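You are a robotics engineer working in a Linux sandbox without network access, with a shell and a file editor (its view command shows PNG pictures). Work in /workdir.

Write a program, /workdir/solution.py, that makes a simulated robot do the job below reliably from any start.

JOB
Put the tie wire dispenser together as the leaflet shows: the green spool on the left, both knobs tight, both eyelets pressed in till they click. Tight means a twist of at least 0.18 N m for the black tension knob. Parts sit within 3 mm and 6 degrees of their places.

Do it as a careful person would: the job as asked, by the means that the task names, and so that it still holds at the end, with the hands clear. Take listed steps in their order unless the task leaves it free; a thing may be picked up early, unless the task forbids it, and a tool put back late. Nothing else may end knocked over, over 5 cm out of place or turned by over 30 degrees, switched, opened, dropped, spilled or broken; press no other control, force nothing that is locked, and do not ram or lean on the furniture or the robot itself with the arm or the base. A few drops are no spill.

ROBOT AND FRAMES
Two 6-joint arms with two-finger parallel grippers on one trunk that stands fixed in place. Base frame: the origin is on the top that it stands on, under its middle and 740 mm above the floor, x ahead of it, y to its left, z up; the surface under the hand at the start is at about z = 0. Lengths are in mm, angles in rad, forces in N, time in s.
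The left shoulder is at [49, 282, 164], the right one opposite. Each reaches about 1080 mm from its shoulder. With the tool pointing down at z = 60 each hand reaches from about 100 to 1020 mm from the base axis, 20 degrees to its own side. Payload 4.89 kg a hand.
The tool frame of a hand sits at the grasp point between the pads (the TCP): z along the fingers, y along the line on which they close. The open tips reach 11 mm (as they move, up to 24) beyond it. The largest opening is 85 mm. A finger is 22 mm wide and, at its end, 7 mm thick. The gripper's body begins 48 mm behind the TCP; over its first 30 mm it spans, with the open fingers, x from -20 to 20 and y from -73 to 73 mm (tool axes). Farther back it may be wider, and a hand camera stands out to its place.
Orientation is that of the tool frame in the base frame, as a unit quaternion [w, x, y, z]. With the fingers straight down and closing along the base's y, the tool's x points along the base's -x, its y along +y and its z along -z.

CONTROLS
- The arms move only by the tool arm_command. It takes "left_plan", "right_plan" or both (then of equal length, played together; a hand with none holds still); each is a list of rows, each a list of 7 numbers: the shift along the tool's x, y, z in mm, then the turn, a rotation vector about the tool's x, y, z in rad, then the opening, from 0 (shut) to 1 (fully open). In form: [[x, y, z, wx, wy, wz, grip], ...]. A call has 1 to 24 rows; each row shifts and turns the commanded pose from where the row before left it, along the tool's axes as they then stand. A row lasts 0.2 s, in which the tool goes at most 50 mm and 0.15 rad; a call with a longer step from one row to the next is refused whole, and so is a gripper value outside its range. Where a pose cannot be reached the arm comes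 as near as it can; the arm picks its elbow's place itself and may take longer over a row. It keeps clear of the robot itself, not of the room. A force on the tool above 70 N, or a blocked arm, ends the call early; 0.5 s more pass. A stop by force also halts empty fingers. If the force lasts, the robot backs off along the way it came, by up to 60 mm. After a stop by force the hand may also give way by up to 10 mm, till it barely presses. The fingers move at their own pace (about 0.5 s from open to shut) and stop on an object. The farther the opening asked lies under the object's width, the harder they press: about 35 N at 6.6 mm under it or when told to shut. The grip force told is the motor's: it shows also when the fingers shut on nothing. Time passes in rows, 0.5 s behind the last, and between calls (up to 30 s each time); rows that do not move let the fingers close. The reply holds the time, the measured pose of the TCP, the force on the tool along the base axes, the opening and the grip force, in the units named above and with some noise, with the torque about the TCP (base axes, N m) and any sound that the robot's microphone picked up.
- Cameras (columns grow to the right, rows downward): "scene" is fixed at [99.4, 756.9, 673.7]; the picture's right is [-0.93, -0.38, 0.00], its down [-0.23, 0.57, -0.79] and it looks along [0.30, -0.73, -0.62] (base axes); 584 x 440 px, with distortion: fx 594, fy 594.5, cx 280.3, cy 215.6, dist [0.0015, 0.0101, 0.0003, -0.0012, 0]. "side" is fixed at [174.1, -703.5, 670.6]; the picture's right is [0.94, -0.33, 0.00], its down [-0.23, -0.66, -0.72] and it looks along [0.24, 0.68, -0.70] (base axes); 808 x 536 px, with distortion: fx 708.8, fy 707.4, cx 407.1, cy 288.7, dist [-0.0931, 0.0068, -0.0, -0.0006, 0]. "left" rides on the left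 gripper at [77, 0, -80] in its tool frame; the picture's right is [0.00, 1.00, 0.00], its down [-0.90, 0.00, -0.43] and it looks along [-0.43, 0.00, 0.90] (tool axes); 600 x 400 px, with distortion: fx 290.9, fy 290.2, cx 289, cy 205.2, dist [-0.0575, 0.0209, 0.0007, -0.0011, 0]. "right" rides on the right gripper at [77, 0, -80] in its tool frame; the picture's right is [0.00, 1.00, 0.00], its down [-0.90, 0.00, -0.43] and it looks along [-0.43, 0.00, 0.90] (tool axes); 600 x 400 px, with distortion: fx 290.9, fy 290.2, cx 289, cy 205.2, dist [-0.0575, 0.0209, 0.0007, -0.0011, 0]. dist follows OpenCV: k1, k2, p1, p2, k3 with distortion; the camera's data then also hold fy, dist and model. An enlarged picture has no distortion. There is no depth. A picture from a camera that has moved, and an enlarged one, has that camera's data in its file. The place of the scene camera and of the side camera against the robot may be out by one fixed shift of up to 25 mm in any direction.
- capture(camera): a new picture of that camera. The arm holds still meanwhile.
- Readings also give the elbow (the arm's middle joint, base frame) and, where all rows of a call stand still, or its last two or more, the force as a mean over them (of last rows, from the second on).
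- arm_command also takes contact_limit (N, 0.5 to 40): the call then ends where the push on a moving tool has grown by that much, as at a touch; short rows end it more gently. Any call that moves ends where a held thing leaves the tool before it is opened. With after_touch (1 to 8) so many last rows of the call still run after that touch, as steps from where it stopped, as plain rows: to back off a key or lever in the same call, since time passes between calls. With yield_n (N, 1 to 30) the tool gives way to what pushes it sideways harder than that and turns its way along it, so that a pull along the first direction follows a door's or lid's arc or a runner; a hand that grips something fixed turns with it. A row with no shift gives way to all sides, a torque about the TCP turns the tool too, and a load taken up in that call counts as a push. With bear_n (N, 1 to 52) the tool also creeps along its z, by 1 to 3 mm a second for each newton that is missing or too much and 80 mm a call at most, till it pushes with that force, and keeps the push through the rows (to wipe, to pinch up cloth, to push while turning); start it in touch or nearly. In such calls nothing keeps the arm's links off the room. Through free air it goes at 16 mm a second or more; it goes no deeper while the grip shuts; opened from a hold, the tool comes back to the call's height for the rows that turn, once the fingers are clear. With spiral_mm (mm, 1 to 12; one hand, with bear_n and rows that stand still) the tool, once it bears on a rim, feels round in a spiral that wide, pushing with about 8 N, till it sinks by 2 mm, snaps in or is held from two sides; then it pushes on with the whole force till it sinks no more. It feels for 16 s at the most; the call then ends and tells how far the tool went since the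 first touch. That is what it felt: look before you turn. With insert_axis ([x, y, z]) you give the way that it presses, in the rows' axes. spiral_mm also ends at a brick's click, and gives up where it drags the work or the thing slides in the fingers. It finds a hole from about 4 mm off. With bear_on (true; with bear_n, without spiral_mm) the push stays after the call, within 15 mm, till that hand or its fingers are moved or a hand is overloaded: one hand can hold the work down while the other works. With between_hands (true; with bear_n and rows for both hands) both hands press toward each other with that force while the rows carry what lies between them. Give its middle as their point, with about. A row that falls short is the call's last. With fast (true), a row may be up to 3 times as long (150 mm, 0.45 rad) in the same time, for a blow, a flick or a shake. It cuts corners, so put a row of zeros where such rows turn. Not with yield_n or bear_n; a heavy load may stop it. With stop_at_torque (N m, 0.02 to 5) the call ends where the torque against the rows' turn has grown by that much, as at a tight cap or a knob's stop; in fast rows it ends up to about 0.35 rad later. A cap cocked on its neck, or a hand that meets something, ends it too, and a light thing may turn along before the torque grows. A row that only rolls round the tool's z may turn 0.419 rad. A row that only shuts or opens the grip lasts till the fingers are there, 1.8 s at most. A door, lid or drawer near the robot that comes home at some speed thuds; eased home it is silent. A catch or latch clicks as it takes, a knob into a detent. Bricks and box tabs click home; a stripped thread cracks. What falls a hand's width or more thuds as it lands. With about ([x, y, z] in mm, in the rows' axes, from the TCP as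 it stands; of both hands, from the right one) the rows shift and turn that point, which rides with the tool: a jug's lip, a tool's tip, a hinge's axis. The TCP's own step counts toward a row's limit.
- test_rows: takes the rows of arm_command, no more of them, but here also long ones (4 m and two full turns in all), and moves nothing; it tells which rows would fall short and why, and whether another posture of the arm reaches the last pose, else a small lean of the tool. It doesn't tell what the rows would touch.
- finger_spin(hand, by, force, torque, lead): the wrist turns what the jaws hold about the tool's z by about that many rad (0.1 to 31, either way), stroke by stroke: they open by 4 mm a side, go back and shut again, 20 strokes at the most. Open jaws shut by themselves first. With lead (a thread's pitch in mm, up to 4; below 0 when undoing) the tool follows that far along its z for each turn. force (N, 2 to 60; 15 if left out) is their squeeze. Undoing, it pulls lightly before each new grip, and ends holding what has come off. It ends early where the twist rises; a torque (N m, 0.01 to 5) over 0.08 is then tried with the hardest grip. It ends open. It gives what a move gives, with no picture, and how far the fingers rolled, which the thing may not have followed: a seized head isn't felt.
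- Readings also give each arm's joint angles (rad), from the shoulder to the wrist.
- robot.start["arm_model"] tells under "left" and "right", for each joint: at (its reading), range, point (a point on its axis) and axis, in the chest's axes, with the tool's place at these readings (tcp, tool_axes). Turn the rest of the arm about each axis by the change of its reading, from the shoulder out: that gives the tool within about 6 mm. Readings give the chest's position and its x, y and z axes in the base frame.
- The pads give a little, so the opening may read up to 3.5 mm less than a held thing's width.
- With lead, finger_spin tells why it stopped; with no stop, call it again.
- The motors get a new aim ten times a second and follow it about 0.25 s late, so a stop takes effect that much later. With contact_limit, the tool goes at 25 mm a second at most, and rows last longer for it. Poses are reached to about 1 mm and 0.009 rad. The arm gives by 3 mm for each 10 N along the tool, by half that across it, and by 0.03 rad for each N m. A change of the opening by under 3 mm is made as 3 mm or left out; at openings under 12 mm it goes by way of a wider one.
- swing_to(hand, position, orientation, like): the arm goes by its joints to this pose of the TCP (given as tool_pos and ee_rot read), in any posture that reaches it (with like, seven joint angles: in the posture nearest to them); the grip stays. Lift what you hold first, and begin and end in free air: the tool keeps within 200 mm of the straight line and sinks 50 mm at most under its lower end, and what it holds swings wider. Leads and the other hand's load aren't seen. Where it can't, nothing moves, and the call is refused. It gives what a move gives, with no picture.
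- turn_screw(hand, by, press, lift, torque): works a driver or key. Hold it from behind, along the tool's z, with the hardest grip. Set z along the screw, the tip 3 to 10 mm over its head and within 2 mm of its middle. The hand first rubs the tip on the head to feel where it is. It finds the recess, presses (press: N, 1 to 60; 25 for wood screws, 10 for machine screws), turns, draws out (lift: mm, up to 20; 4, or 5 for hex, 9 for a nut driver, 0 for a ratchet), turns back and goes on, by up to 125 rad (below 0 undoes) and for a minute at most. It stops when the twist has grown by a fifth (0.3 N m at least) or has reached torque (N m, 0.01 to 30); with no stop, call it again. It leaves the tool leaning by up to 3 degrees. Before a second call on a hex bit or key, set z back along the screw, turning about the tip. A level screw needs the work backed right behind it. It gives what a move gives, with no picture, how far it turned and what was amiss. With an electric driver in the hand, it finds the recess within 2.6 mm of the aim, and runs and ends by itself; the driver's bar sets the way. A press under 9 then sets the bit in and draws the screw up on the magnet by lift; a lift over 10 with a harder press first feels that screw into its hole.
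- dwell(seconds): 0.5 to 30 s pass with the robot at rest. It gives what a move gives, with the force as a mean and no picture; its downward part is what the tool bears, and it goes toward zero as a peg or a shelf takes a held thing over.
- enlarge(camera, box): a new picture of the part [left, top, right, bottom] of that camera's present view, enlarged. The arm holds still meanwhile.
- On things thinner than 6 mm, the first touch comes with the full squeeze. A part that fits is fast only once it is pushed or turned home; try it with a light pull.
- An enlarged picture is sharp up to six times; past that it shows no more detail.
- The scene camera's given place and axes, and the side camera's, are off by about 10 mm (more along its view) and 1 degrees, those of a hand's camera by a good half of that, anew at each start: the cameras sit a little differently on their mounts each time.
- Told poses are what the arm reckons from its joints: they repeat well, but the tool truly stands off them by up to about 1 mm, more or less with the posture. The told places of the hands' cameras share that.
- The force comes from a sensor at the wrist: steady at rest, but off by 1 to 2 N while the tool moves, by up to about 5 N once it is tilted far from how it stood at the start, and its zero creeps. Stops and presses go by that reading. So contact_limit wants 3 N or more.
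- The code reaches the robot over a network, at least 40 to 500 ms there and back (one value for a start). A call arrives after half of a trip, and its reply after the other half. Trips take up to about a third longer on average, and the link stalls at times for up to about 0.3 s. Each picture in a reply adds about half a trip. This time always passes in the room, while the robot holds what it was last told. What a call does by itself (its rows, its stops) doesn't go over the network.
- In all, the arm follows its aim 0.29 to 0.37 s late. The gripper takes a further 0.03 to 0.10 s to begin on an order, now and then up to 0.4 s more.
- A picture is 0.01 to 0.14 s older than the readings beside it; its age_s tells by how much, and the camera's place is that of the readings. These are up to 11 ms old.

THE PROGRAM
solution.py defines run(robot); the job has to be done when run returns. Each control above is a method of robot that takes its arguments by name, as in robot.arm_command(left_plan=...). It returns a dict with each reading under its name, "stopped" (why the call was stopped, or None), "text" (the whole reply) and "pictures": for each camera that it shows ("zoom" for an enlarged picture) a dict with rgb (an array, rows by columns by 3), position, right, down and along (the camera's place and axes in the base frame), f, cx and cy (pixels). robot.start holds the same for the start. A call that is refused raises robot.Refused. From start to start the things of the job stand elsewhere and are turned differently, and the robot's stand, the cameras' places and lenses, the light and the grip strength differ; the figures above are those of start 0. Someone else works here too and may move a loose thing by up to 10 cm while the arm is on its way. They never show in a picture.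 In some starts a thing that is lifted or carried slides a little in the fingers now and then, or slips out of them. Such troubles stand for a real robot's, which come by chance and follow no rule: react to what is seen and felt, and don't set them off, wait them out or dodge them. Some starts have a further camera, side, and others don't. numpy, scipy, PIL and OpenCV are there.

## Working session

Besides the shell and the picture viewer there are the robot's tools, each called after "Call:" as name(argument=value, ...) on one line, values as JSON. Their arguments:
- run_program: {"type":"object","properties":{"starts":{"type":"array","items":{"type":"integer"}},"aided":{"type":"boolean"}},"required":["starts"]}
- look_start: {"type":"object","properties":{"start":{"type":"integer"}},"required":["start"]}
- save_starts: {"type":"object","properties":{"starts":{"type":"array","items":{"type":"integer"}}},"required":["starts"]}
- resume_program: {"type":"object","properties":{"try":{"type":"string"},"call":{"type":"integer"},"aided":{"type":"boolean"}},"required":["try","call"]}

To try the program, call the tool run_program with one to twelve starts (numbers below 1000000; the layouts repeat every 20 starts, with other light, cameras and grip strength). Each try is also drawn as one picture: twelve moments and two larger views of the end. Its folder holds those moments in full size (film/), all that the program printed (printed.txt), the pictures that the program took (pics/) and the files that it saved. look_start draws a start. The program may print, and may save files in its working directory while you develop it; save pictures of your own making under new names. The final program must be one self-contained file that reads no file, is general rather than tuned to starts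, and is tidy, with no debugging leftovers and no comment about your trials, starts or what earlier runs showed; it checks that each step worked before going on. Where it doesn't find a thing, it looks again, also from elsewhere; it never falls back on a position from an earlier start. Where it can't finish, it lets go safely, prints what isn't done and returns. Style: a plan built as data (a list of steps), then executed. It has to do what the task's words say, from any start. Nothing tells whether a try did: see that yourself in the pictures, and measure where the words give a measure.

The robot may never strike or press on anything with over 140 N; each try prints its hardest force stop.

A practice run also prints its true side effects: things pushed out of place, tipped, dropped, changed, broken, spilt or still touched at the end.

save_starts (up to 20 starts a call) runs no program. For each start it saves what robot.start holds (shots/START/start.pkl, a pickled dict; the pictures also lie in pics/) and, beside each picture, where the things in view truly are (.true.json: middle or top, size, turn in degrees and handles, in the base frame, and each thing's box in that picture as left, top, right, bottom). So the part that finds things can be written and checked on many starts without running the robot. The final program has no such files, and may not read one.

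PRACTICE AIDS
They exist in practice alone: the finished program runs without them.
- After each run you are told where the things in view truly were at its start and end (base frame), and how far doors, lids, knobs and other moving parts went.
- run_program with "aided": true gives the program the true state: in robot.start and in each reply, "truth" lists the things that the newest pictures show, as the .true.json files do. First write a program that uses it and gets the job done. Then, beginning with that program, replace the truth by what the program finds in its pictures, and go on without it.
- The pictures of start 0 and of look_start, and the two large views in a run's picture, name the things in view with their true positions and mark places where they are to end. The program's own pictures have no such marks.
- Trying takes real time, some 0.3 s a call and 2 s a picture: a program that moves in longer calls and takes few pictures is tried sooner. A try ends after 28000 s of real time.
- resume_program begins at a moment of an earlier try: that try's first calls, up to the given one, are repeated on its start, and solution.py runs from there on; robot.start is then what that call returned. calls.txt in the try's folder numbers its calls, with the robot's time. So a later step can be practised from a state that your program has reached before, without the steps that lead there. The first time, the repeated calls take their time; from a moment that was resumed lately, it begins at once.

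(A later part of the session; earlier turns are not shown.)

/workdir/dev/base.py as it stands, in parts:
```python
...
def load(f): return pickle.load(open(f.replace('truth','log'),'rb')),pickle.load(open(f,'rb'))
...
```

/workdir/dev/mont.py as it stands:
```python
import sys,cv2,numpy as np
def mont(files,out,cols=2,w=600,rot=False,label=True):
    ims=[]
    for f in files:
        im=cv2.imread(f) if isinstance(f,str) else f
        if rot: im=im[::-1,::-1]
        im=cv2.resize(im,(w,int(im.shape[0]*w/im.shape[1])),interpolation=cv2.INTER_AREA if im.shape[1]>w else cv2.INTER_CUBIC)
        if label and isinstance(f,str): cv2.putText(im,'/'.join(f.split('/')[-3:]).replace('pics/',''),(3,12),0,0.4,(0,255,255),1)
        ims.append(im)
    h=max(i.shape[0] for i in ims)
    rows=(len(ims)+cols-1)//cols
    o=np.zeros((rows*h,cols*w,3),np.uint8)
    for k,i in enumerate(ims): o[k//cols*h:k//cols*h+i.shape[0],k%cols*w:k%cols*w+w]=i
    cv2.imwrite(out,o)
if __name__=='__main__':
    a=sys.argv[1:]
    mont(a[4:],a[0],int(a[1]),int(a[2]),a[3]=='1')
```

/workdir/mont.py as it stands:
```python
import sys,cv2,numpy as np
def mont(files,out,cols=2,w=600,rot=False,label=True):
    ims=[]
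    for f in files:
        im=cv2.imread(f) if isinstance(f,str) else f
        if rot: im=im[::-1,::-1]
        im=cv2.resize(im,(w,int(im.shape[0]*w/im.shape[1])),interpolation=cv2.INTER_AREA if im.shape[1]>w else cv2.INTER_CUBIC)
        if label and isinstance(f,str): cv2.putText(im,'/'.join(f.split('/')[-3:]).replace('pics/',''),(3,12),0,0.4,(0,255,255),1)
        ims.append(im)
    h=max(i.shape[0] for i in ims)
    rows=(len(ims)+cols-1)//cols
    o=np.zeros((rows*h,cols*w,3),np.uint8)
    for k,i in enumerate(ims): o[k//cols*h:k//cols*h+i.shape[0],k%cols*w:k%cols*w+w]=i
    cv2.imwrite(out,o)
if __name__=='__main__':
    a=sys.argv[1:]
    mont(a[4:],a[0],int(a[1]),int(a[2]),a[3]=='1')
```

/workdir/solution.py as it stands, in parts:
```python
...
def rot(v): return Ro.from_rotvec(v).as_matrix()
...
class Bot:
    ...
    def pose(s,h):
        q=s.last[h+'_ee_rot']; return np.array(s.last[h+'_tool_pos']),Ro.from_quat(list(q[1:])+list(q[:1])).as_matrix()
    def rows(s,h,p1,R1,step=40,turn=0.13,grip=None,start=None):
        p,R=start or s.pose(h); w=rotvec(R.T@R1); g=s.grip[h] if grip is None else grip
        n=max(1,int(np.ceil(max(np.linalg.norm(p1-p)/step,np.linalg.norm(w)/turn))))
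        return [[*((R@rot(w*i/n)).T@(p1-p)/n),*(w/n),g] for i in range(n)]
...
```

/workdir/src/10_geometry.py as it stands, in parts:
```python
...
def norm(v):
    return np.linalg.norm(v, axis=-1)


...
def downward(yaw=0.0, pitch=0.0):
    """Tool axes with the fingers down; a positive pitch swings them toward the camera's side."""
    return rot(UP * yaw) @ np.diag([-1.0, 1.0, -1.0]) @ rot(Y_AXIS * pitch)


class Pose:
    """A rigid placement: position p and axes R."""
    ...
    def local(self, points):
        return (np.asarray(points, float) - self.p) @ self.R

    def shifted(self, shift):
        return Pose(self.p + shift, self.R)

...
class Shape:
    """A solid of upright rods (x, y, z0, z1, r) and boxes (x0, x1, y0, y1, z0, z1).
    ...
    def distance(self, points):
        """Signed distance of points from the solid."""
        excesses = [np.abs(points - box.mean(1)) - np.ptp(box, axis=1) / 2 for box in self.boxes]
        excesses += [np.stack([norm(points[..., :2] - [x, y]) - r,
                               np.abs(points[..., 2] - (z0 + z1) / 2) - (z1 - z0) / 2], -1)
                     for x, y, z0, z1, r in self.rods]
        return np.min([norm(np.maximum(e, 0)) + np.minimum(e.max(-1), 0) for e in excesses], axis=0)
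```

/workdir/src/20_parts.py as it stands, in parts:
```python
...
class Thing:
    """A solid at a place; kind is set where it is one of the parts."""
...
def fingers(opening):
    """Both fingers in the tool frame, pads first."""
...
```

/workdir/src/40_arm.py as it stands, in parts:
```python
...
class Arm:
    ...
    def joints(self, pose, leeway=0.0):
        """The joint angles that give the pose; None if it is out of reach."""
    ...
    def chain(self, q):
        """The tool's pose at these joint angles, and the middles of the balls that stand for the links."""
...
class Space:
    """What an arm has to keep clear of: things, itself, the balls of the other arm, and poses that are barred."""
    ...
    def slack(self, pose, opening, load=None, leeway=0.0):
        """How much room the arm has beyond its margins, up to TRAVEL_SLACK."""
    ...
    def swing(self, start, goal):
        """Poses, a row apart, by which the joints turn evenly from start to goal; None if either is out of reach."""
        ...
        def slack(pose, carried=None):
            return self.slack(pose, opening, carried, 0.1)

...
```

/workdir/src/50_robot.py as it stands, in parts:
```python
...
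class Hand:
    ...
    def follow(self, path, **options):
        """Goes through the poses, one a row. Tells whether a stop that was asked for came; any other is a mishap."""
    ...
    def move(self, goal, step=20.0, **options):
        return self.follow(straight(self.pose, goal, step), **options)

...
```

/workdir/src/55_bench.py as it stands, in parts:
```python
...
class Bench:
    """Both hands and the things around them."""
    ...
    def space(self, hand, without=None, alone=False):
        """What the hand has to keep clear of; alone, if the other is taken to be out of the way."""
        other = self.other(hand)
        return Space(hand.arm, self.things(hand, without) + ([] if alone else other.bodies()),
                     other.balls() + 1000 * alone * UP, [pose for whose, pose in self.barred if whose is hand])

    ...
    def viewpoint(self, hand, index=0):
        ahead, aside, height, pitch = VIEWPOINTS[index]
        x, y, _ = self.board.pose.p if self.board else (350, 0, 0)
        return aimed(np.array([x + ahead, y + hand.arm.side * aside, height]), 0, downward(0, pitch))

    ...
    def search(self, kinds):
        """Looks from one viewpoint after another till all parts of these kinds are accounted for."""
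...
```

```bash
cd /workdir && cat dev/base.py dev/p1.py; ls runs dev; cat lst.py
```

```text
import pickle,sys,glob,time
sys.path.insert(0,'dev')
from mont import mont
for f in sorted(glob.glob('src/*.py')): exec(compile(open(f).read(),f,'exec'))
np.set_printoptions(precision=2,suppress=True,linewidth=200)
_vi=View.__init__
def _init(s,picture,*a,**k): _vi(s,picture,*a,**k); s.rgb=picture['rgb']
View.__init__=_init
def draw(v,things,text=''):
    im=(255*(v.rgb[...,::-1]/255.)**.7).astype(np.uint8).copy()
    for t in things:
        for u in v.outline(t)[1]: cv2.circle(im,tuple((u*16).astype(int)),22,(0,255,0),-1,cv2.LINE_AA,4)
    cv2.putText(im,text,(4,24),0,.8,(0,255,255),2)
    return im
def runs(): return sorted(glob.glob('runs/*_start*/truth.pkl'))
def load(f): return pickle.load(open(f.replace('truth','log'),'rb')),pickle.load(open(f,'rb'))
CAL=pickle.load(open('dev/cal.pkl','rb'))
def kind_of(t):
    n=t['name']
    for k,K in (('green',GREEN_SPOOL),('bare',BARE_SPOOL),('pad',PAD),('collar',COLLAR),('knob',KNOB),('eyelet',EYELET),('bridge',BRIDGE)):
        if k in n: return K
def mkview(f,l):
    c=CAL[f,l['hand']]; v=View(l['pic'],Pose(c[2],c[3]),REF.get((f,l['hand']),(0,0,0))); v.screens=[Thing(fingers(round(l['w'])),v.told@CAMERA.inverse())]; v.foot=Thing(FOOT,Pose(c[0],c[1])); return v
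def directions(n,low):
    i=np.arange(n); z=1-(1-low)*i/(n-1); a=i*2.39996; r=np.sqrt(1-z*z); return np.stack([r*np.cos(a),r*np.sin(a),z],1)
REF={}
for _f in runs():
    _L,_T=load(_f)
    for _l in _L:
        if _l['tag']=='wide' and (_f,_l['hand']) in CAL: _w=mkview(_f,_l); REF[_f,_l['hand']]=wood_tone(_w,_w.foot)
exec(open('dev/base.py').read())
import json
class R: pass
def truth(s):
    th={}
    for f in sorted(glob.glob(f'shots/{s}/pics/*.true.json')):
        for t in json.load(open(f))['things']: th[t['name'],tuple(t['centre'])]=t
    return list(th.values())
def setpose(h,P):
    q=h.arm.joints(P,.1); r=h.readings; n=h.name
    r[n+'_tool_pos']=P.p; r[n+'_ee_rot']=np.roll(Rotation.from_matrix(P.R).as_quat(),1); r[n+'_joint angles']=np.insert(q*[1,1,1,1,1,-h.arm.side],2,0)
def world(s,rng):
    robot=R(); robot.start=pickle.load(open(f'shots/{s}/start.pkl','rb')); b=Fitter(robot); T=truth(s)
    F=np.array([t for t in T if 'board' in t['name']][0]['centre'])+[10,0,0]; b.foot=Thing(FOOT,Pose([F[0],F[1],14])); b.board=Thing(BOARD,b.foot.pose)
    for h in b.hands: h.foot=b.foot; setpose(h,b.viewpoint(h))
    lf=[t for t in T if 'leaflet' in t['name']][0]
    b.clutter=[Thing(LEAFLET,Pose([lf['centre'][0]-96.5,lf['centre'][1],0],rot(UP*np.radians(lf['yaw']+90))@rot(Y_AXIS*SHEET_LEAN))),
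       Thing(Shape(boxes=[(-109,109,-127,127,0,45),(-84,84,-102,102,0,130)],spacing=20),Pose([F[0]-21,F[1]+580,0]))]
    sup=[b.fixtures[0],b.board]
    for t in T:
        K=kind_of(t)
        if not K: continue
        c=np.array(t['centre'],float); tl=np.radians(t['tilt']%180); best=None
        if K is BRIDGE: cands=[Pose(c,rot(UP*np.radians(t['yaw']+90))@rot(X_AXIS*p)@rot(Y_AXIS*sg*tl)) for sg in(1,-1) for p in (np.arange(-.16,.17,.04) if tl else [0])]; cands=[P@Pose([0,0,25]) for P in cands]
        else: cands=[Pose(c,rot(UP*a)@rot(Y_AXIS*tl))@Pose([0,0,{KNOB:2.5,EYELET:3.5}.get(K,0)]) for a in YAWS+rng.uniform(0,.26)]; rng.shuffle(cands)
        g=lambda P:min(x.distance(K.shape.points@P.R.T+P.p).min() for x in sup)
        P=max(cands,key=lambda P:round(min(g(P),0)*2))
        if g(P)>-4 or K is BRIDGE: P=P.shifted(UP*(.2-g(P)))
        p=part_at(K,P); b.loose.append(p)
    return b
def go(b,h,goal,tag):
    t0=time.time(); r=next(b.space(h).routes(h.pose,goal,max(h.width,30),h.load),None)
    if r is None: print('      NO ROUTE',tag)
    setpose(h,goal); return len(r or [])
if __name__=='__main__':
  rng=np.random.default_rng(0)
  for s in map(int,sys.argv[1:]):
    b=world(s,rng); tt=time.time(); rows=0
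    for st in build_plan():
        if st.action not in (Fitter.slide_on,Fitter.set_in,Fitter.start_thread): continue
        seat=st.seat; goal=b.seat_goal(seat); t0=time.time()
        part=next((p for p in b.loose if p.kind is seat.kind),None)
        if part is None: print(s,st.name,'absent'); b.filled.append(seat); continue
        for rep in range(3):
            h=b.hands[int(part.pose.p[1]<0)]; setpose(b.other(h),b.viewpoint(b.other(h))); views=[]; h.readings[h.name+'_grip_width']=85
            for i in range(2):
                P=plan_look(b.space(h,part),h.pose,part,195+part.kind.shape.radius,views)
                if P is None: print(s,st.name,'NO LOOK'); break
                rows+=go(b,h,P,'look'); v=R(); v.camera=P@CAMERA; views.append(v)
            try: pk=b.plan_fetch(part,seat,goal,h)
            except Mishap as e: print(s,st.name,'FAIL',part.pose.p,part.pose.z,round(time.time()-t0,1)); b.loose.remove(part); break
            h2=pk.hand; setpose(b.other(h2),b.viewpoint(b.other(h2))); tool=pk.grip.tool(pk.part.pose); g=pk.grip
            h2.readings[h2.name+'_grip_width']=pk.opening; rows+=go(b,h2,tool.shifted(-tool.z*APPROACH),'pre'); b.loose.remove(part)
            h2.kind,h2.grip=part.kind,g; h2.readings[h2.name+'_grip_width']=g.width; setpose(h2,tool.shifted(UP*40))
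            way='direct' if pk.goal is goal else 'pass' if pk.goal is None else 'stage'
            if pk.goal is None:
                tk=passing_grip(g); o=b.other(h2); m=plan_passing(b.space(h2,alone=True),b.space(o,alone=True),g,tk)
                if m is None: print('NO MEETING'); break
                rows+=go(b,h2,g.tool(m.pose),'give'); T=tk.tool(m.pose); rows+=go(b,o,T.shifted(-T.z*APPROACH),'take'); way+=' %s st %.0f %.0f'%(m.pose.p,g.held.inverse().p[1],tk.held.inverse().p[1])
                setpose(o,T); h2.grip=None; setpose(h2,h2.pose.shifted(-h2.pose.z*80)); o.kind,o.grip=BRIDGE,tk; o.readings[o.name+'_grip_width']=22; rows+=go(b,h2,b.viewpoint(h2),'away'); h2=o
            G=pk.goal or goal; pl=plan_placing(b.space(h2),h2.grip,G)
            if pl is None: print(s,st.name,'NO PLACING'); h2.grip=None; break
            T=h2.grip.tool(pl.pose); rows+=go(b,h2,T.shifted(UP*(G.entry+16)),'carry'); h2.grip=None
            if pk.cost>1.5 or way!='direct' or time.time()-t0>4: print(s,st.name[:17].ljust(17),part.pose.p.round(),'tilt %d'%np.degrees(angle(part.pose.z,UP)),h2.name[0] if h2 is not h else '',g.face if part.kind is BRIDGE else '','tau %d lean %d'%(np.degrees(g.tilt),np.degrees(angle(tool.z,-UP))),'gc %.1f play %d cost %.1f drop %d'%(g.cost,pk.opening-g.width,pk.cost,pl.drop),way,'%.1fs'%(time.time()-t0))
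            setpose(h2,T.shifted(UP*(G.entry+45)))
            if G is goal: break
            part=part_at(part.kind,pl.pose); b.loose.insert(0,part)
        b.filled.append(seat)
    print(s,'rows',rows,'cpu',round(time.time()-tt))
dev:
base.py
c1.py
c2.py
c3.py
c4.py
c5.py
c6.py
c7.py
c8.py
c9.py
cal.pkl
cal.py
cal0.pkl
cal1.pkl
cal2.py
e1.py
e2.py
e3.py
e4.py
e5.py
fits.pkl
k1.py
lib0.py
mont.py
p1.py
show.py
t.py
v0.py

runs:
002_start0
003_start0
004_start0
005_start0
006_start0
007_start3
008_start20
008_start22
008_start27
008_start29
008_start31
008_start34
009_start10
009_start19
009_start3
009_start6
import json,glob,sys
for s in range(20):
    th={}
    for f in sorted(glob.glob(f'shots/{s}/pics/*.true.json')):
        for t in json.load(open(f))['things']:
            th.setdefault((t['name'],tuple(t['centre'])),(t,[]))[1].append(f.split('_')[-1][:2])
    print('--- start',s)
    for k in sorted(th):
        t,c=th[k]
        print(f"  {t['name']:24s}{str(t['centre']):26s}{str(t.get('size')):24s} yaw {str(t.get('yaw')):6} tilt {str(t.get('tilt')):3} {t.get('foot_top_z')}", {a:b for a,b in t.items() if a not in('name','centre','size','yaw','tilt','foot_top_z','box')} or '')
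```

```bash
cd /workdir && cat > dev/e6.py <<'EOF'

def run(robot):
    import pickle,time
    b=Bench(robot); rng=np.random.default_rng(int(abs(robot.start['left_tool_pos'][0])*10)); out=[]
    for h in b.hands:
        h.move(h.pose.shifted(UP*max(400-h.pose.p[2],0)),40)
    for h in b.hands:
        P=b.viewpoint(h); h.follow(b.space(h).swing(h.pose,P)); h.move(P)
    n=0
    while n<420:
        h=b.hands[n%2]; s=h.arm.side
        p=np.array([rng.uniform(90,330),s*rng.uniform(130,620),rng.uniform(15,60) if rng.random()<.6 else rng.uniform(60,330)])
        lean=rng.uniform(0,1.0) if rng.random()<.7 else 0; a=rng.uniform(0,6.283)
        R=rot(np.array([np.cos(a),np.sin(a),0])*lean)@downward(rng.uniform(0,6.283))
        T=Pose(p,R); q=h.arm.joints(T,0.3)
        if q is None or abs(q[5])>2.9: continue
        sp=b.space(h,alone=True); sp.things=[]
        sl=sp.slack(T,60,None,0.3)
        if sl>=15 and q[2]<2.7 and h.arm.joints(T) is not None and rng.random()<.85: continue
        if sl<-70: continue
        q0=h.arm.joints(h.pose); poses=[h.arm.chain(q0+(q-q0)*t)[0] for t in np.linspace(0,1,17)[1:]]
        try: t=robot.test_rows(**{h.name+'_plan':h.rows(poses)})['text']
        except robot.Refused as e: t='REFUSED '+str(e)
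        out.append((h.name,p,R,q0,q,sl,t)); n+=1
    pickle.dump(out,open('reach.pkl','wb'))
    print(sum('fall short' in o[-1] for o in out),len(out))
EOF
cat src/*.py dev/e6.py > solution.py; python -c "import solution"
```

```text
(no output)
```

Call:
run_program(starts=[0,3], aided=true)

```text
start 0: the program ran to its end; ended at 49 s after 426 calls; force stops 0; side effects: none; picture: runs/010_start0/film.png
truly, at the start (base frame, mm): wire guide bridge middle [441.0, -330.0, 43.0], turned 173.0 degrees; cork brake pad middle [343.0, 210.0, 19.0], turned 18.0 degrees; green wire spool middle [469.0, 384.0, 39.0], turned 143.0 degrees; blue thrust collar middle [206.0, 305.0, 13.0], turned -90.0 degrees; cork brake pad middle [315.0, 297.0, 19.0], turned -16.0 degrees; bare wire spool middle [424.0, 212.0, 39.0], turned -23.0 degrees; blue thrust collar middle [267.0, 133.0, 20.0], turned 63.0 degrees; black tension knob middle [189.0, -202.0, 8.0], turned -110.0 degrees; white guide eyelet middle [413.0, -256.0, 23.0], turned -95.0 degrees; black tension knob middle [205.0, -318.0, 14.0], turned 121.0 degrees; white guide eyelet middle [323.0, -277.0, 23.0], turned 83.0 degrees; tie wire leaflet middle [633.0, 64.0, 133.0], turned -92.0 degrees; red dispenser foot middle [375.0, 30.0, 62.0], turned -90.0 degrees; tie wire work board middle [365.0, 30.0, 14.0], turned -90.0 degrees
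truly, at the end (base frame, mm): wire guide bridge middle [441.0, -330.0, 43.0], turned 173.0 degrees; cork brake pad middle [343.0, 210.0, 19.0], turned 18.0 degrees; green wire spool middle [469.0, 384.0, 39.0], turned 143.0 degrees; blue thrust collar middle [206.0, 305.0, 13.0], turned -90.0 degrees; cork brake pad middle [315.0, 297.0, 19.0], turned -16.0 degrees; bare wire spool middle [424.0, 212.0, 39.0], turned -23.0 degrees; blue thrust collar middle [267.0, 133.0, 20.0], turned 63.0 degrees; black tension knob middle [189.0, -202.0, 8.0], turned -110.0 degrees; white guide eyelet middle [413.0, -256.0, 23.0], turned -95.0 degrees; black tension knob middle [205.0, -318.0, 14.0], turned 121.0 degrees; white guide eyelet middle [323.0, -277.0, 23.0], turned 83.0 degrees
solution.py:764: RuntimeWarning: invalid value encountered in arcsin
  swing = np.arctan2(wrist[1], wrist[0]) - np.arcsin(WRIST_SIDE / radius)
266 420

start 3: the program ran to its end; ended at 116 s after 426 calls; force stops 0; side effects: none; picture: runs/010_start3/film.png
truly, at the start (base frame, mm): wire guide bridge middle [304.0, -325.0, 43.0], turned 3.0 degrees; cork brake pad middle [122.0, 246.0, 5.0], turned 140.0 degrees; green wire spool middle [376.0, 421.0, 39.0], turned 89.0 degrees; blue thrust collar middle [314.0, 450.0, 20.0], turned 60.0 degrees; cork brake pad middle [191.0, 170.0, 19.0], turned 31.0 degrees; bare wire spool middle [426.0, 232.0, 39.0], turned -96.0 degrees; blue thrust collar middle [185.0, 262.0, 20.0], turned -53.0 degrees; black tension knob middle [195.0, -111.0, 22.0], turned 28.0 degrees; white guide eyelet middle [243.0, -89.0, 23.0], turned 53.0 degrees; black tension knob middle [156.0, -221.0, 15.0], turned -155.0 degrees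; white guide eyelet middle [274.0, -220.0, 23.0], turned 10.0 degrees; tie wire leaflet middle [591.0, 5.0, 133.0], turned -87.0 degrees; red dispenser foot middle [325.0, 80.0, 62.0], turned -90.0 degrees; tie wire work board middle [315.0, 80.0, 14.0], turned -90.0 degrees; orange work t-shirt middle [304.0, 658.0, 40.0], its own corners (two of the hem, then the upper outer ends) [[307.0, 776.0, 7.0], [315.0, 640.0, 1.0], [197.0, 757.0, 5.0], [370.0, 737.0, 1.0]], the middle of its top edge [284.0, 529.0, 10.0], 13% lying open
truly, at the end (base frame, mm): wire guide bridge middle [304.0, -325.0, 43.0], turned 3.0 degrees; cork brake pad middle [122.0, 246.0, 5.0], turned 140.0 degrees; green wire spool middle [376.0, 421.0, 39.0], turned 89.0 degrees; blue thrust collar middle [314.0, 450.0, 20.0], turned 60.0 degrees; cork brake pad middle [191.0, 170.0, 19.0], turned 31.0 degrees; bare wire spool middle [426.0, 232.0, 39.0], turned -96.0 degrees; blue thrust collar middle [185.0, 262.0, 20.0], turned -53.0 degrees; black tension knob middle [195.0, -111.0, 22.0], turned 28.0 degrees; white guide eyelet middle [243.0, -89.0, 23.0], turned 53.0 degrees; black tension knob middle [156.0, -221.0, 15.0], turned -155.0 degrees; white guide eyelet middle [274.0, -220.0, 23.0], turned 10.0 degrees
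solution.py:764: RuntimeWarning: invalid value encountered in arcsin
  swing = np.arctan2(wrist[1], wrist[0]) - np.arcsin(WRIST_SIDE / radius)
237 420
```

```bash
cd /workdir && cat > dev/r1.py <<'EOF'
exec(open('dev/base.py').read())
import re,collections
O=[o for f in glob.glob('runs/010_*/reach.pkl') for o in pickle.load(open(f,'rb')) if np.isfinite(o[4]).all()]
c=collections.Counter(re.sub(r'[-\d.]+','#',o[-1]) for o in O)
for k,v in c.most_common(14): print(v,k[:400])
for o in O[:6]: print(o[0],o[1],o[4],o[5],o[6][:500])
EOF
python dev/r1.py
```

```text
337 every row is in reach
91 left hand would fall short: row # (row #: the arm would meet the robot's body; short by # mm and # rad; no clear posture reaches the last pose from here; it does with the tool turned by [#, #, #] rad about the base axes)
85 right hand would fall short: row # (row #: the arm would meet the robot's body; short by # mm and # rad; no clear posture reaches the last pose from here; it does with the tool turned by [#, #, #] rad about the base axes)
29 left hand would fall short: row #, # (row #: the arm would meet the robot's body; short by # mm and # rad; no clear posture reaches the last pose from here; it does with the tool turned by [#, #, #] rad about the base axes)
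26 right hand would fall short: row #, # (row #: the arm would meet the robot's body; short by # mm and # rad; no clear posture reaches the last pose from here; it does with the tool turned by [#, #, #] rad about the base axes)
23 left hand would fall short: row #, # (row #: the arm would meet the robot's body; short by # mm and # rad; another posture of the arm reaches the last pose)
23 right hand would fall short: row #, #, # (row #: the arm would meet the robot's body; short by # mm and # rad; no clear posture reaches the last pose from here; it does with the tool turned by [#, #, #] rad about the base axes)
22 right hand would fall short: row #, #, #, # (row #: the arm would meet the robot's body; short by # mm and # rad; no clear posture reaches the last pose from here; it does with the tool turned by [#, #, #] rad about the base axes)
22 left hand would fall short: row #, #, # (row #: the arm would meet the robot's body; short by # mm and # rad; no clear posture reaches the last pose from here; it does with the tool turned by [#, #, #] rad about the base axes)
22 left hand would fall short: row #, #, #, # (row #: the arm would meet the robot's body; short by # mm and # rad; no clear posture reaches the last pose from here; it does with the tool turned by [#, #, #] rad about the base axes)
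20 left hand would fall short: row #, #, #, #, # (row #: the arm would meet the robot's body; short by # mm and # rad; no clear posture reaches the last pose from here; it does with the tool turned by [#, #, #] rad about the base axes)
16 right hand would fall short: row #, #, # (row #: the arm would meet the robot's body; short by # mm and # rad; no clear posture reaches the last pose from here)
15 right hand would fall short: row #, #, #, #, # (row #: the arm would meet the robot's body; short by # mm and # rad; no clear posture reaches the last pose from here; it does with the tool turned by [#, #, #] rad about the base axes)
14 right hand would fall short: row #, # (row #: the arm would meet the robot's body; short by # mm and # rad; another posture of the arm reaches the last pose)
left [113.06 144.36  15.07] [1.29 0.28 2.27 1.88 2.04 1.47] 15.0 every row is in reach
right [ 266.2  -521.07   20.07] [-1.69 -0.85  2.9   1.82  1.22 -0.66] -44.85174445481859 right hand would fall short: row 13, 14, 15, 16 (row 13: the arm would meet the robot's body; short by 20.0 mm and 0.052 rad; no clear posture reaches the last pose from here; it does with the tool turned by [0.122, 0.489, 0.14] rad about the base axes)
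left [245.29 556.89  46.79] [-1.09 -0.46  2.75  2.3   1.71 -0.25] 15.0 every row is in reach
right [ 259.37 -541.03   21.83] [-1.16 -0.43  2.82  2.39  1.57  0.44] 9.070778916968749 right hand would fall short: row 16 (row 16: the arm would meet the robot's body; short by 15.0 mm and 0.052 rad; no clear posture reaches the last pose from here; it does with the tool turned by [0.0, 0.262, 0.0] rad about the base axes)
left [224.09 537.04  15.56] [-1.35 -0.64  2.89  2.26  1.57 -0.97] -19.57850719714746 left hand would fall short: row 15, 16 (row 15: the arm would meet the robot's body; short by 14.0 mm and 0.07 rad; another posture of the arm reaches the last pose)
right [ 127.17 -219.49  267.77] [ 0.3  -0.93  2.26  1.26  1.42  0.16] 15.0 every row is in reach
```

```bash
cd /workdir && cat > dev/r2.py <<'EOF'
exec(open('dev/base.py').read())
import re,collections
O=[o for f in glob.glob('runs/010_*/reach.pkl') for o in pickle.load(open(f,'rb')) if np.isfinite(o[4]).all()]
print(collections.Counter(m for o in O for m in re.findall(r'\(row \d+: ([^;]*);',o[-1])))
D=[]
for n,p,R,q0,q,sl,t in O:
    if 'REFUSED' in t: continue
    m=re.search(r'\(row (\d+):',t); k=int(m.group(1)) if m else 17
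    ts=np.linspace(0,1,17)
    for i in ([16] if k==17 else [k-1,k]):
        if i>0: D.append((n,q0+(q-q0)*ts[i],i==k,t))
A={'left':Arm(1),'right':Arm(-1)}
rows=[]
for n,q,bad,t in D:
    P,balls=A[n].chain(q)
    sp=Space(A[n],[Thing(MAST,Pose())],balls+1000*UP)
    rows.append((bad,q[2],sp.slack(P,60,None,.6),*q,*P.p))
rows=np.array(rows); pickle.dump(D,open('dev/reach.pkl','wb'))
for lo,hi in ((0,2.4),(2.4,2.6),(2.6,2.7),(2.7,2.75),(2.75,2.78),(2.78,2.8),(2.8,2.82),(2.82,2.84),(2.84,2.87),(2.87,3.2)):
    m=(rows[:,1]>=lo)&(rows[:,1]<hi); print('q2',lo,hi,'|',' '.join('%3d/%3d'%(rows[m&(rows[:,2]>=a)&(rows[:,2]<b),0].sum(),(m&(rows[:,2]>=a)&(rows[:,2]<b)).sum()) for a,b in ((-200,-40),(-40,-30),(-30,-20),(-20,-10),(-10,0),(0,14),(14,16))))
print(rows[(rows[:,0]==1)&(rows[:,1]<2.78)&(rows[:,2]>0)][:30])
EOF
python dev/r2.py
```

```text
Counter({"the arm would meet the robot's body": 503})
q2 0 2.4 |  15/ 27   6/ 12   6/ 18   6/ 19  13/ 20   4/ 42   0/ 97
q2 2.4 2.6 |  14/ 22  11/ 20  10/ 16  25/ 43  25/ 44  39/ 85   1/ 99
q2 2.6 2.7 |   8/  8  10/ 12   7/  8  17/ 23  11/ 28  11/ 45   0/ 33
q2 2.7 2.75 |   2/  2   2/  4   4/  4   6/  8  11/ 13   6/ 27   0/210
q2 2.75 2.78 |   0/  0   0/  0   0/  0   6/  8   6/ 10   4/ 17   2/ 95
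q2 2.78 2.8 |   0/  0   0/  0   0/  0   1/  1   3/  3  10/ 11  47/ 55
q2 2.8 2.82 |   0/  0   2/  2   0/  0   1/  1   5/  5  34/ 34  16/ 16
q2 2.82 2.84 |   0/  0   0/  0   1/  1   2/  2   6/  6  46/ 46   0/  0
q2 2.84 2.87 |   0/  0   1/  1   0/  0   3/  3  31/ 31   5/  5   0/  0
q2 2.87 3.2 |   0/  0   0/  0   0/  0   1/  1   0/  0   0/  0   0/  0
[[   1.      2.68    1.93   -0.68   -0.28    2.68    1.69    1.43    2.8   218.54 -333.56   36.71]
 [   1.      2.44    6.63   -0.4    -0.76    2.44    1.41    1.58   -2.21  230.19  347.05  169.04]
 [   1.      2.4     4.89   -0.87   -0.55    2.4     1.35    1.52    1.65  253.45  423.43  158.61]
 [   1.      2.43    5.52   -1.     -0.3     2.43    1.4     1.62    1.56  227.72 -455.93  115.87]
 [   1.      2.27    0.48   -0.38   -1.19    2.27    1.02    1.57    1.49  143.44  308.89  259.32]
 [   1.      2.74    0.17   -0.02   -0.46    2.74    1.73    1.24    2.15  137.98 -208.18   42.19]
 [   1.      2.59    1.77    0.53   -1.12    2.59    1.63    1.6     0.86  121.29  236.87  167.12]
 [   1.      2.41    3.98   -0.29   -0.99    2.41    1.37    1.57   -1.47  213.43  325.94  208.78]
 [   1.      2.67   13.9     0.48   -0.8     2.67    1.83    1.57    1.7   142.12  226.69  101.36]
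 [   1.      2.57    1.2     0.27   -0.9     2.57    1.61    1.57   -1.76  161.67 -252.99  141.26]
 [   1.      2.71    5.88   -0.09   -0.92    2.71    1.8     1.29    0.74  224.1  -233.84  104.99]
 [   1.      2.58    2.34   -0.49   -0.81    2.58    1.58    1.29    1.62  268.93 -304.63  132.35]
 [   1.      2.54    2.84   -0.37   -0.92    2.54    1.56    1.75    1.55  221.7  -384.46  158.13]
 [   1.      2.44   11.43   -0.65   -0.68    2.44    1.44    1.64    1.88  239.82 -410.61  159.7 ]
 [   1.      2.46    8.52    0.34   -0.43    2.46    1.39    1.51    2.39  115.71 -243.08  122.16]
 [   1.      2.59    9.66    0.15   -0.61    2.59    1.66    1.71   -1.83  178.77 -301.06   96.1 ]
 [   1.      2.48    4.32   -0.15   -1.06    2.48    1.42    1.57   -2.49  195.38 -304.4   189.57]
 [   1.      2.45    6.      0.15   -0.97    2.45    1.44    1.57   -2.06  167.76 -267.9   191.49]
 [   1.      2.58    5.89   -0.62   -0.85    2.58    1.69    1.57    1.54  265.56 -402.11  134.39]
 [   1.      2.78   15.     -1.71   -0.63    2.78    2.15    1.57    2.01  168.64  614.46   51.41]
 [   1.      2.78    7.05    0.57   -0.41    2.78    2.06    2.23    2.51  187.07 -353.98   60.66]
 [   1.      2.52    5.27    0.13   -0.76    2.52    1.55    1.48   -1.86  179.56 -248.01  142.26]
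 [   1.      2.6     7.35   -0.35   -0.73    2.6     1.69    1.67    1.4   234.27 -367.32  108.67]
 [   1.      2.63    8.3    -1.39   -0.76    2.63    1.74    1.67    1.91  195.72 -547.72  105.14]
 [   1.      2.71   12.61   -0.63   -0.46    2.71    1.93    1.91   -1.91  201.89  457.18   48.76]
 [   1.      2.59   12.2    -0.41   -0.83    2.59    1.7     1.57   -1.74  256.24  359.13  129.29]
 [   1.      2.61    7.85   -0.14   -0.86    2.61    1.71    1.57    1.18  229.95 -308.1   125.1 ]
 [   1.      2.58   15.     -0.52   -0.85    2.58    1.69    1.57    1.56  263.4   382.55  136.1 ]
 [   1.      2.59    5.87    0.25   -0.9     2.59    1.64    1.57    1.01  166.89  253.57  135.36]
 [   1.      2.63    3.16    0.64   -0.14    2.63    1.85    1.93   -1.39  132.81 -305.91   32.51]]
```

```bash
cd /workdir && cat > dev/r3.py <<'EOF'
exec(open('dev/base.py').read())
D=pickle.load(open('dev/reach.pkl','rb')); A={'left':Arm(1),'right':Arm(-1)}
parts={'fing':fingers(85),'fing30':fingers(30),'body':Shape([(0,0,-142,-102,43)],[(-22,22,-30,30,-102,-48)]),'knuck':Shape(boxes=[(-20,20,-70,70,-100,-52)]),
 'cam':Shape(boxes=[(62,102,-24,24,-114,-72)]),'camarm':Shape(boxes=[(38,70,-16,16,-142,-105)]),'back':Shape(boxes=[(-58,-28,-22,22,-122,-78)])}
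F=[];names=None;Y=[]
def fine(balls,l):
    b=balls[BALL_LINK==l]; return b[0]+(b[-1]-b[0])*np.linspace(0,1,25)[:,None]
for n,q,bad,t in D:
    P,balls=A[n].chain(q); f={'q2':-q[2]*100}
    for l in (0,1,2,3,4):
        c=fine(balls,l)
        for k,s in parts.items(): f[f'{k}-{l}']=s.distance(P.local(c)).min()-LINKS[l][0]
        for w in (4,5,6,7):
            if w>l+2: f[f'L{w}-{l}']=norm(fine(balls,w)[:,None]-c).min()-LINKS[l][0]-LINKS[w][0]
    f['mast']=min(MAST.distance(balls[BALL_LINK>=2]).min()-48,min(Thing(s,P).gap(Thing(MAST,Pose()),100) for s in parts.values()))
    F.append(list(f.values())); names=list(f); Y.append(bad)
F=np.array(F);Y=np.array(Y); pickle.dump((F,Y,names),open('dev/reachF.pkl','wb'))
# threshold = smallest value among OK samples; coverage of failures
lo=np.percentile(F[~Y],.3,axis=0); left=Y.copy()
for it in range(10):
    cov=((F<lo)&left[:,None]).sum(0); i=cov.argmax(); print(names[i],'thr %.1f'%lo[i],'covers',cov[i],'of',left.sum()); left&=~(F[:,i]<lo[i])
print({n:round(l) for n,l in zip(names,lo)})
EOF
python dev/r3.py
```

```text
q2 thr -278.4 covers 204 of 503
knuck-2 thr 30.8 covers 55 of 299
camarm-2 thr 51.9 covers 42 of 244
fing30-1 thr 6.5 covers 32 of 202
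fing-0 thr 3.3 covers 17 of 170
fing-2 thr 13.2 covers 10 of 153
back-0 thr 55.0 covers 6 of 143
fing30-0 thr 13.1 covers 4 of 137
cam-0 thr 0.6 covers 4 of 133
back-1 thr 15.0 covers 4 of 129
{'q2': -278, 'fing-0': 3, 'fing30-0': 13, 'body-0': 39, 'knuck-0': 17, 'cam-0': 1, 'camarm-0': 43, 'back-0': 55, 'L4-0': 24, 'L5-0': 21, 'L6-0': 72, 'L7-0': 70, 'fing-1': -3, 'fing30-1': 6, 'body-1': 27, 'knuck-1': 8, 'cam-1': -8, 'camarm-1': 34, 'back-1': 15, 'L4-1': 36, 'L5-1': 33, 'L6-1': 33, 'L7-1': 39, 'fing-2': 13, 'fing30-2': 5, 'body-2': 41, 'knuck-2': 31, 'cam-2': 10, 'camarm-2': 52, 'back-2': 29, 'L5-2': 34, 'L6-2': 34, 'L7-2': 52, 'fing-3': 236, 'fing30-3': 245, 'body-3': 263, 'knuck-3': 247, 'cam-3': 225, 'camarm-3': 266, 'back-3': 275, 'L6-3': 243, 'L7-3': 245, 'fing-4': 67, 'fing30-4': 86, 'body-4': 38, 'knuck-4': 28, 'cam-4': 6, 'camarm-4': 20, 'back-4': 44, 'L7-4': 35, 'mast': -38}
```

```bash
cd /workdir && cat > dev/r4.py <<'EOF'
exec(open('dev/base.py').read())
from scipy.optimize import least_squares
D=[d for d in pickle.load(open('dev/reach.pkl','rb')) if d[1][2]<2.775]; A=Arm(-1)
Y=np.array([d[2] for d in D]); Q=np.array([d[1]*[1,1,1,1,1,1 if d[0]=='right' else -1] for d in D])
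PS=[A.chain(q)[0] for q in Q]; p=np.array([P.p for P in PS]); R=np.array([P.R for P in PS])
out=np.stack([np.cos(Q[:,0]),np.sin(Q[:,0]),0*Q[:,0]],1); aside=np.cross(UP,out); upper=np.sin(Q[:,1:2])*out+np.cos(Q[:,1:2])*UP
def seg(x,a,b):
    d=b-a; t=np.clip(np.sum((x-a)*d,-1)/np.sum(d*d,-1),0,1); return norm(x-a-t[...,None]*d)
def model(w):
    S=w[:-8].reshape(-1,4); r0,r1,r2,o1,o2,o3,z0,r3=w[-8:]
    S=np.vstack([S,S*[1,-1,1,1]]); X=p+np.einsum('nij,kj->kni',R,S[:,:3])
    g=[seg(X,SHOULDER-160*UP+0*p,SHOULDER+z0*UP+0*p)-r0, seg(X,SHOULDER+o3*aside,SHOULDER+o1*aside)-r1, seg(X,SHOULDER+o2*aside,SHOULDER+o2*aside+425*upper)-r2]
    return np.array(g)-S[None,:,3:4]
w0=np.array([0,45,-5,20, 0,55,-60,25, 0,0,-120,50, 82,0,-93,30, -40,0,-100,25, 0,0,-190,45,  80,68,65,138,138,0,0,0.])
def res(w):
    g=model(w).min((0,1)); m=np.where(Y,g,-g)
    return np.concatenate([np.sqrt(np.logaddexp(0,m/1.5)),(w-w0)/25])
r=least_squares(res,w0,loss='soft_l1',max_nfev=60); w=r.x
print(w[:-8].reshape(-1,4),w[-8:]); G=model(w); g=G.min((0,1))
print('bad: missed',(g[Y]>0).sum(),(g[Y]>5).sum(),(g[Y]>10).sum(),'of',Y.sum(),' ok: refused',(g[~Y]<0).sum(),(g[~Y]<-5).sum(),'of',(~Y).sum())
import collections
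print(collections.Counter(tuple(np.array(np.unravel_index(G[:,:,i].argmin(),G.shape[:2]))%[9,6]) for i in np.where(Y)[0]))
print(np.c_[Q,p,g][Y&(g>6)][:20])
EOF
python dev/r4.py
```

```text
[[  -4.31   35.57  -10.21   27.19]
 [   0.24   60.37  -52.4    24.26]
 [  -0.06    0.01 -120.01   50.06]
 [  70.72   -6.03 -107.16   28.24]
 [ -35.39   11.36  -80.58   22.16]
 [   6.77    5.41 -205.2    62.84]] [ 88.1   80.53  63.89 142.92 120.87   0.     2.84   0.  ]
bad: missed 49 25 20 of 280  ok: refused 41 14 of 814
Counter({(np.int64(1), np.int64(0)): 107, (np.int64(1), np.int64(1)): 81, (np.int64(1), np.int64(3)): 48, (np.int64(0), np.int64(0)): 26, (np.int64(1), np.int64(4)): 5, (np.int64(2), np.int64(0)): 5, (np.int64(0), np.int64(1)): 4, (np.int64(0), np.int64(3)): 2, (np.int64(1), np.int64(2)): 1, (np.int64(2), np.int64(5)): 1})
[[  -0.95   -0.99    2.3     1.2     1.57    0.91  226.13 -421.53  246.74   12.96]
 [  -1.3    -1.01    2.13    0.93    1.32   -1.43  259.89 -414.31  313.21   70.25]
 [  -0.52   -0.53    2.71    1.87    2.08   -0.63  187.44 -474.58   74.62    7.05]
 [  -0.74   -1.07    2.23    0.93    1.78    1.09  137.79 -378.46  270.91   16.21]
 [  -0.81   -0.93    2.44    1.43    1.57    0.37  247.54 -422.24  194.73   22.24]
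 [  -0.83   -0.91    2.57    1.74    1.55   -0.28  280.43 -453.68  156.04   24.4 ]
 [  -0.72   -1.09    2.67    2.02    2.22   -2.03  193.59 -552.9   223.24   30.84]
 [  -0.63   -0.46    2.71    1.93    1.91    1.91  201.89 -457.18   48.76    7.02]
 [  -1.17   -1.05    2.41    1.47    1.48    0.21  259.53 -489.88  230.74   48.2 ]
 [  -0.78   -0.95    2.39    1.4     1.57    0.57  249.87 -419.06  218.61   28.31]
 [  -1.2    -0.95    2.44    1.55    1.76    1.47  200.3  -538.03  213.79   30.32]
 [  -0.87   -0.96    2.39    1.34    1.57   -0.21  238.04 -422.76  211.11   23.61]
 [  -0.68   -1.06    2.15    1.05    1.57   -0.78  195.55 -357.85  305.67   52.62]
 [  -0.76   -0.96    2.05    1.04    1.57    1.51  215.81 -383.06  341.08   88.51]
 [  -1.32   -1.      2.29    1.09    1.22    1.27  288.19 -436.61  259.32   19.75]
 [  -0.76   -1.      2.33    1.31    1.59    1.75  235.24 -408.03  244.51   15.98]
 [  -0.77   -0.91    2.2     1.18    1.57   -0.12  233.79 -401.58  280.82   64.66]
 [  -0.74   -1.03    2.35    1.55    1.7    -0.77  253.62 -457.69  266.91   71.65]
 [  -1.27   -0.98    2.58    1.61    1.56    0.64  232.05 -515.45  149.7     6.75]
 [  -0.76   -1.03    2.15    1.35    1.45   -0.85  274.48 -400.48  340.74  114.34]]
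```

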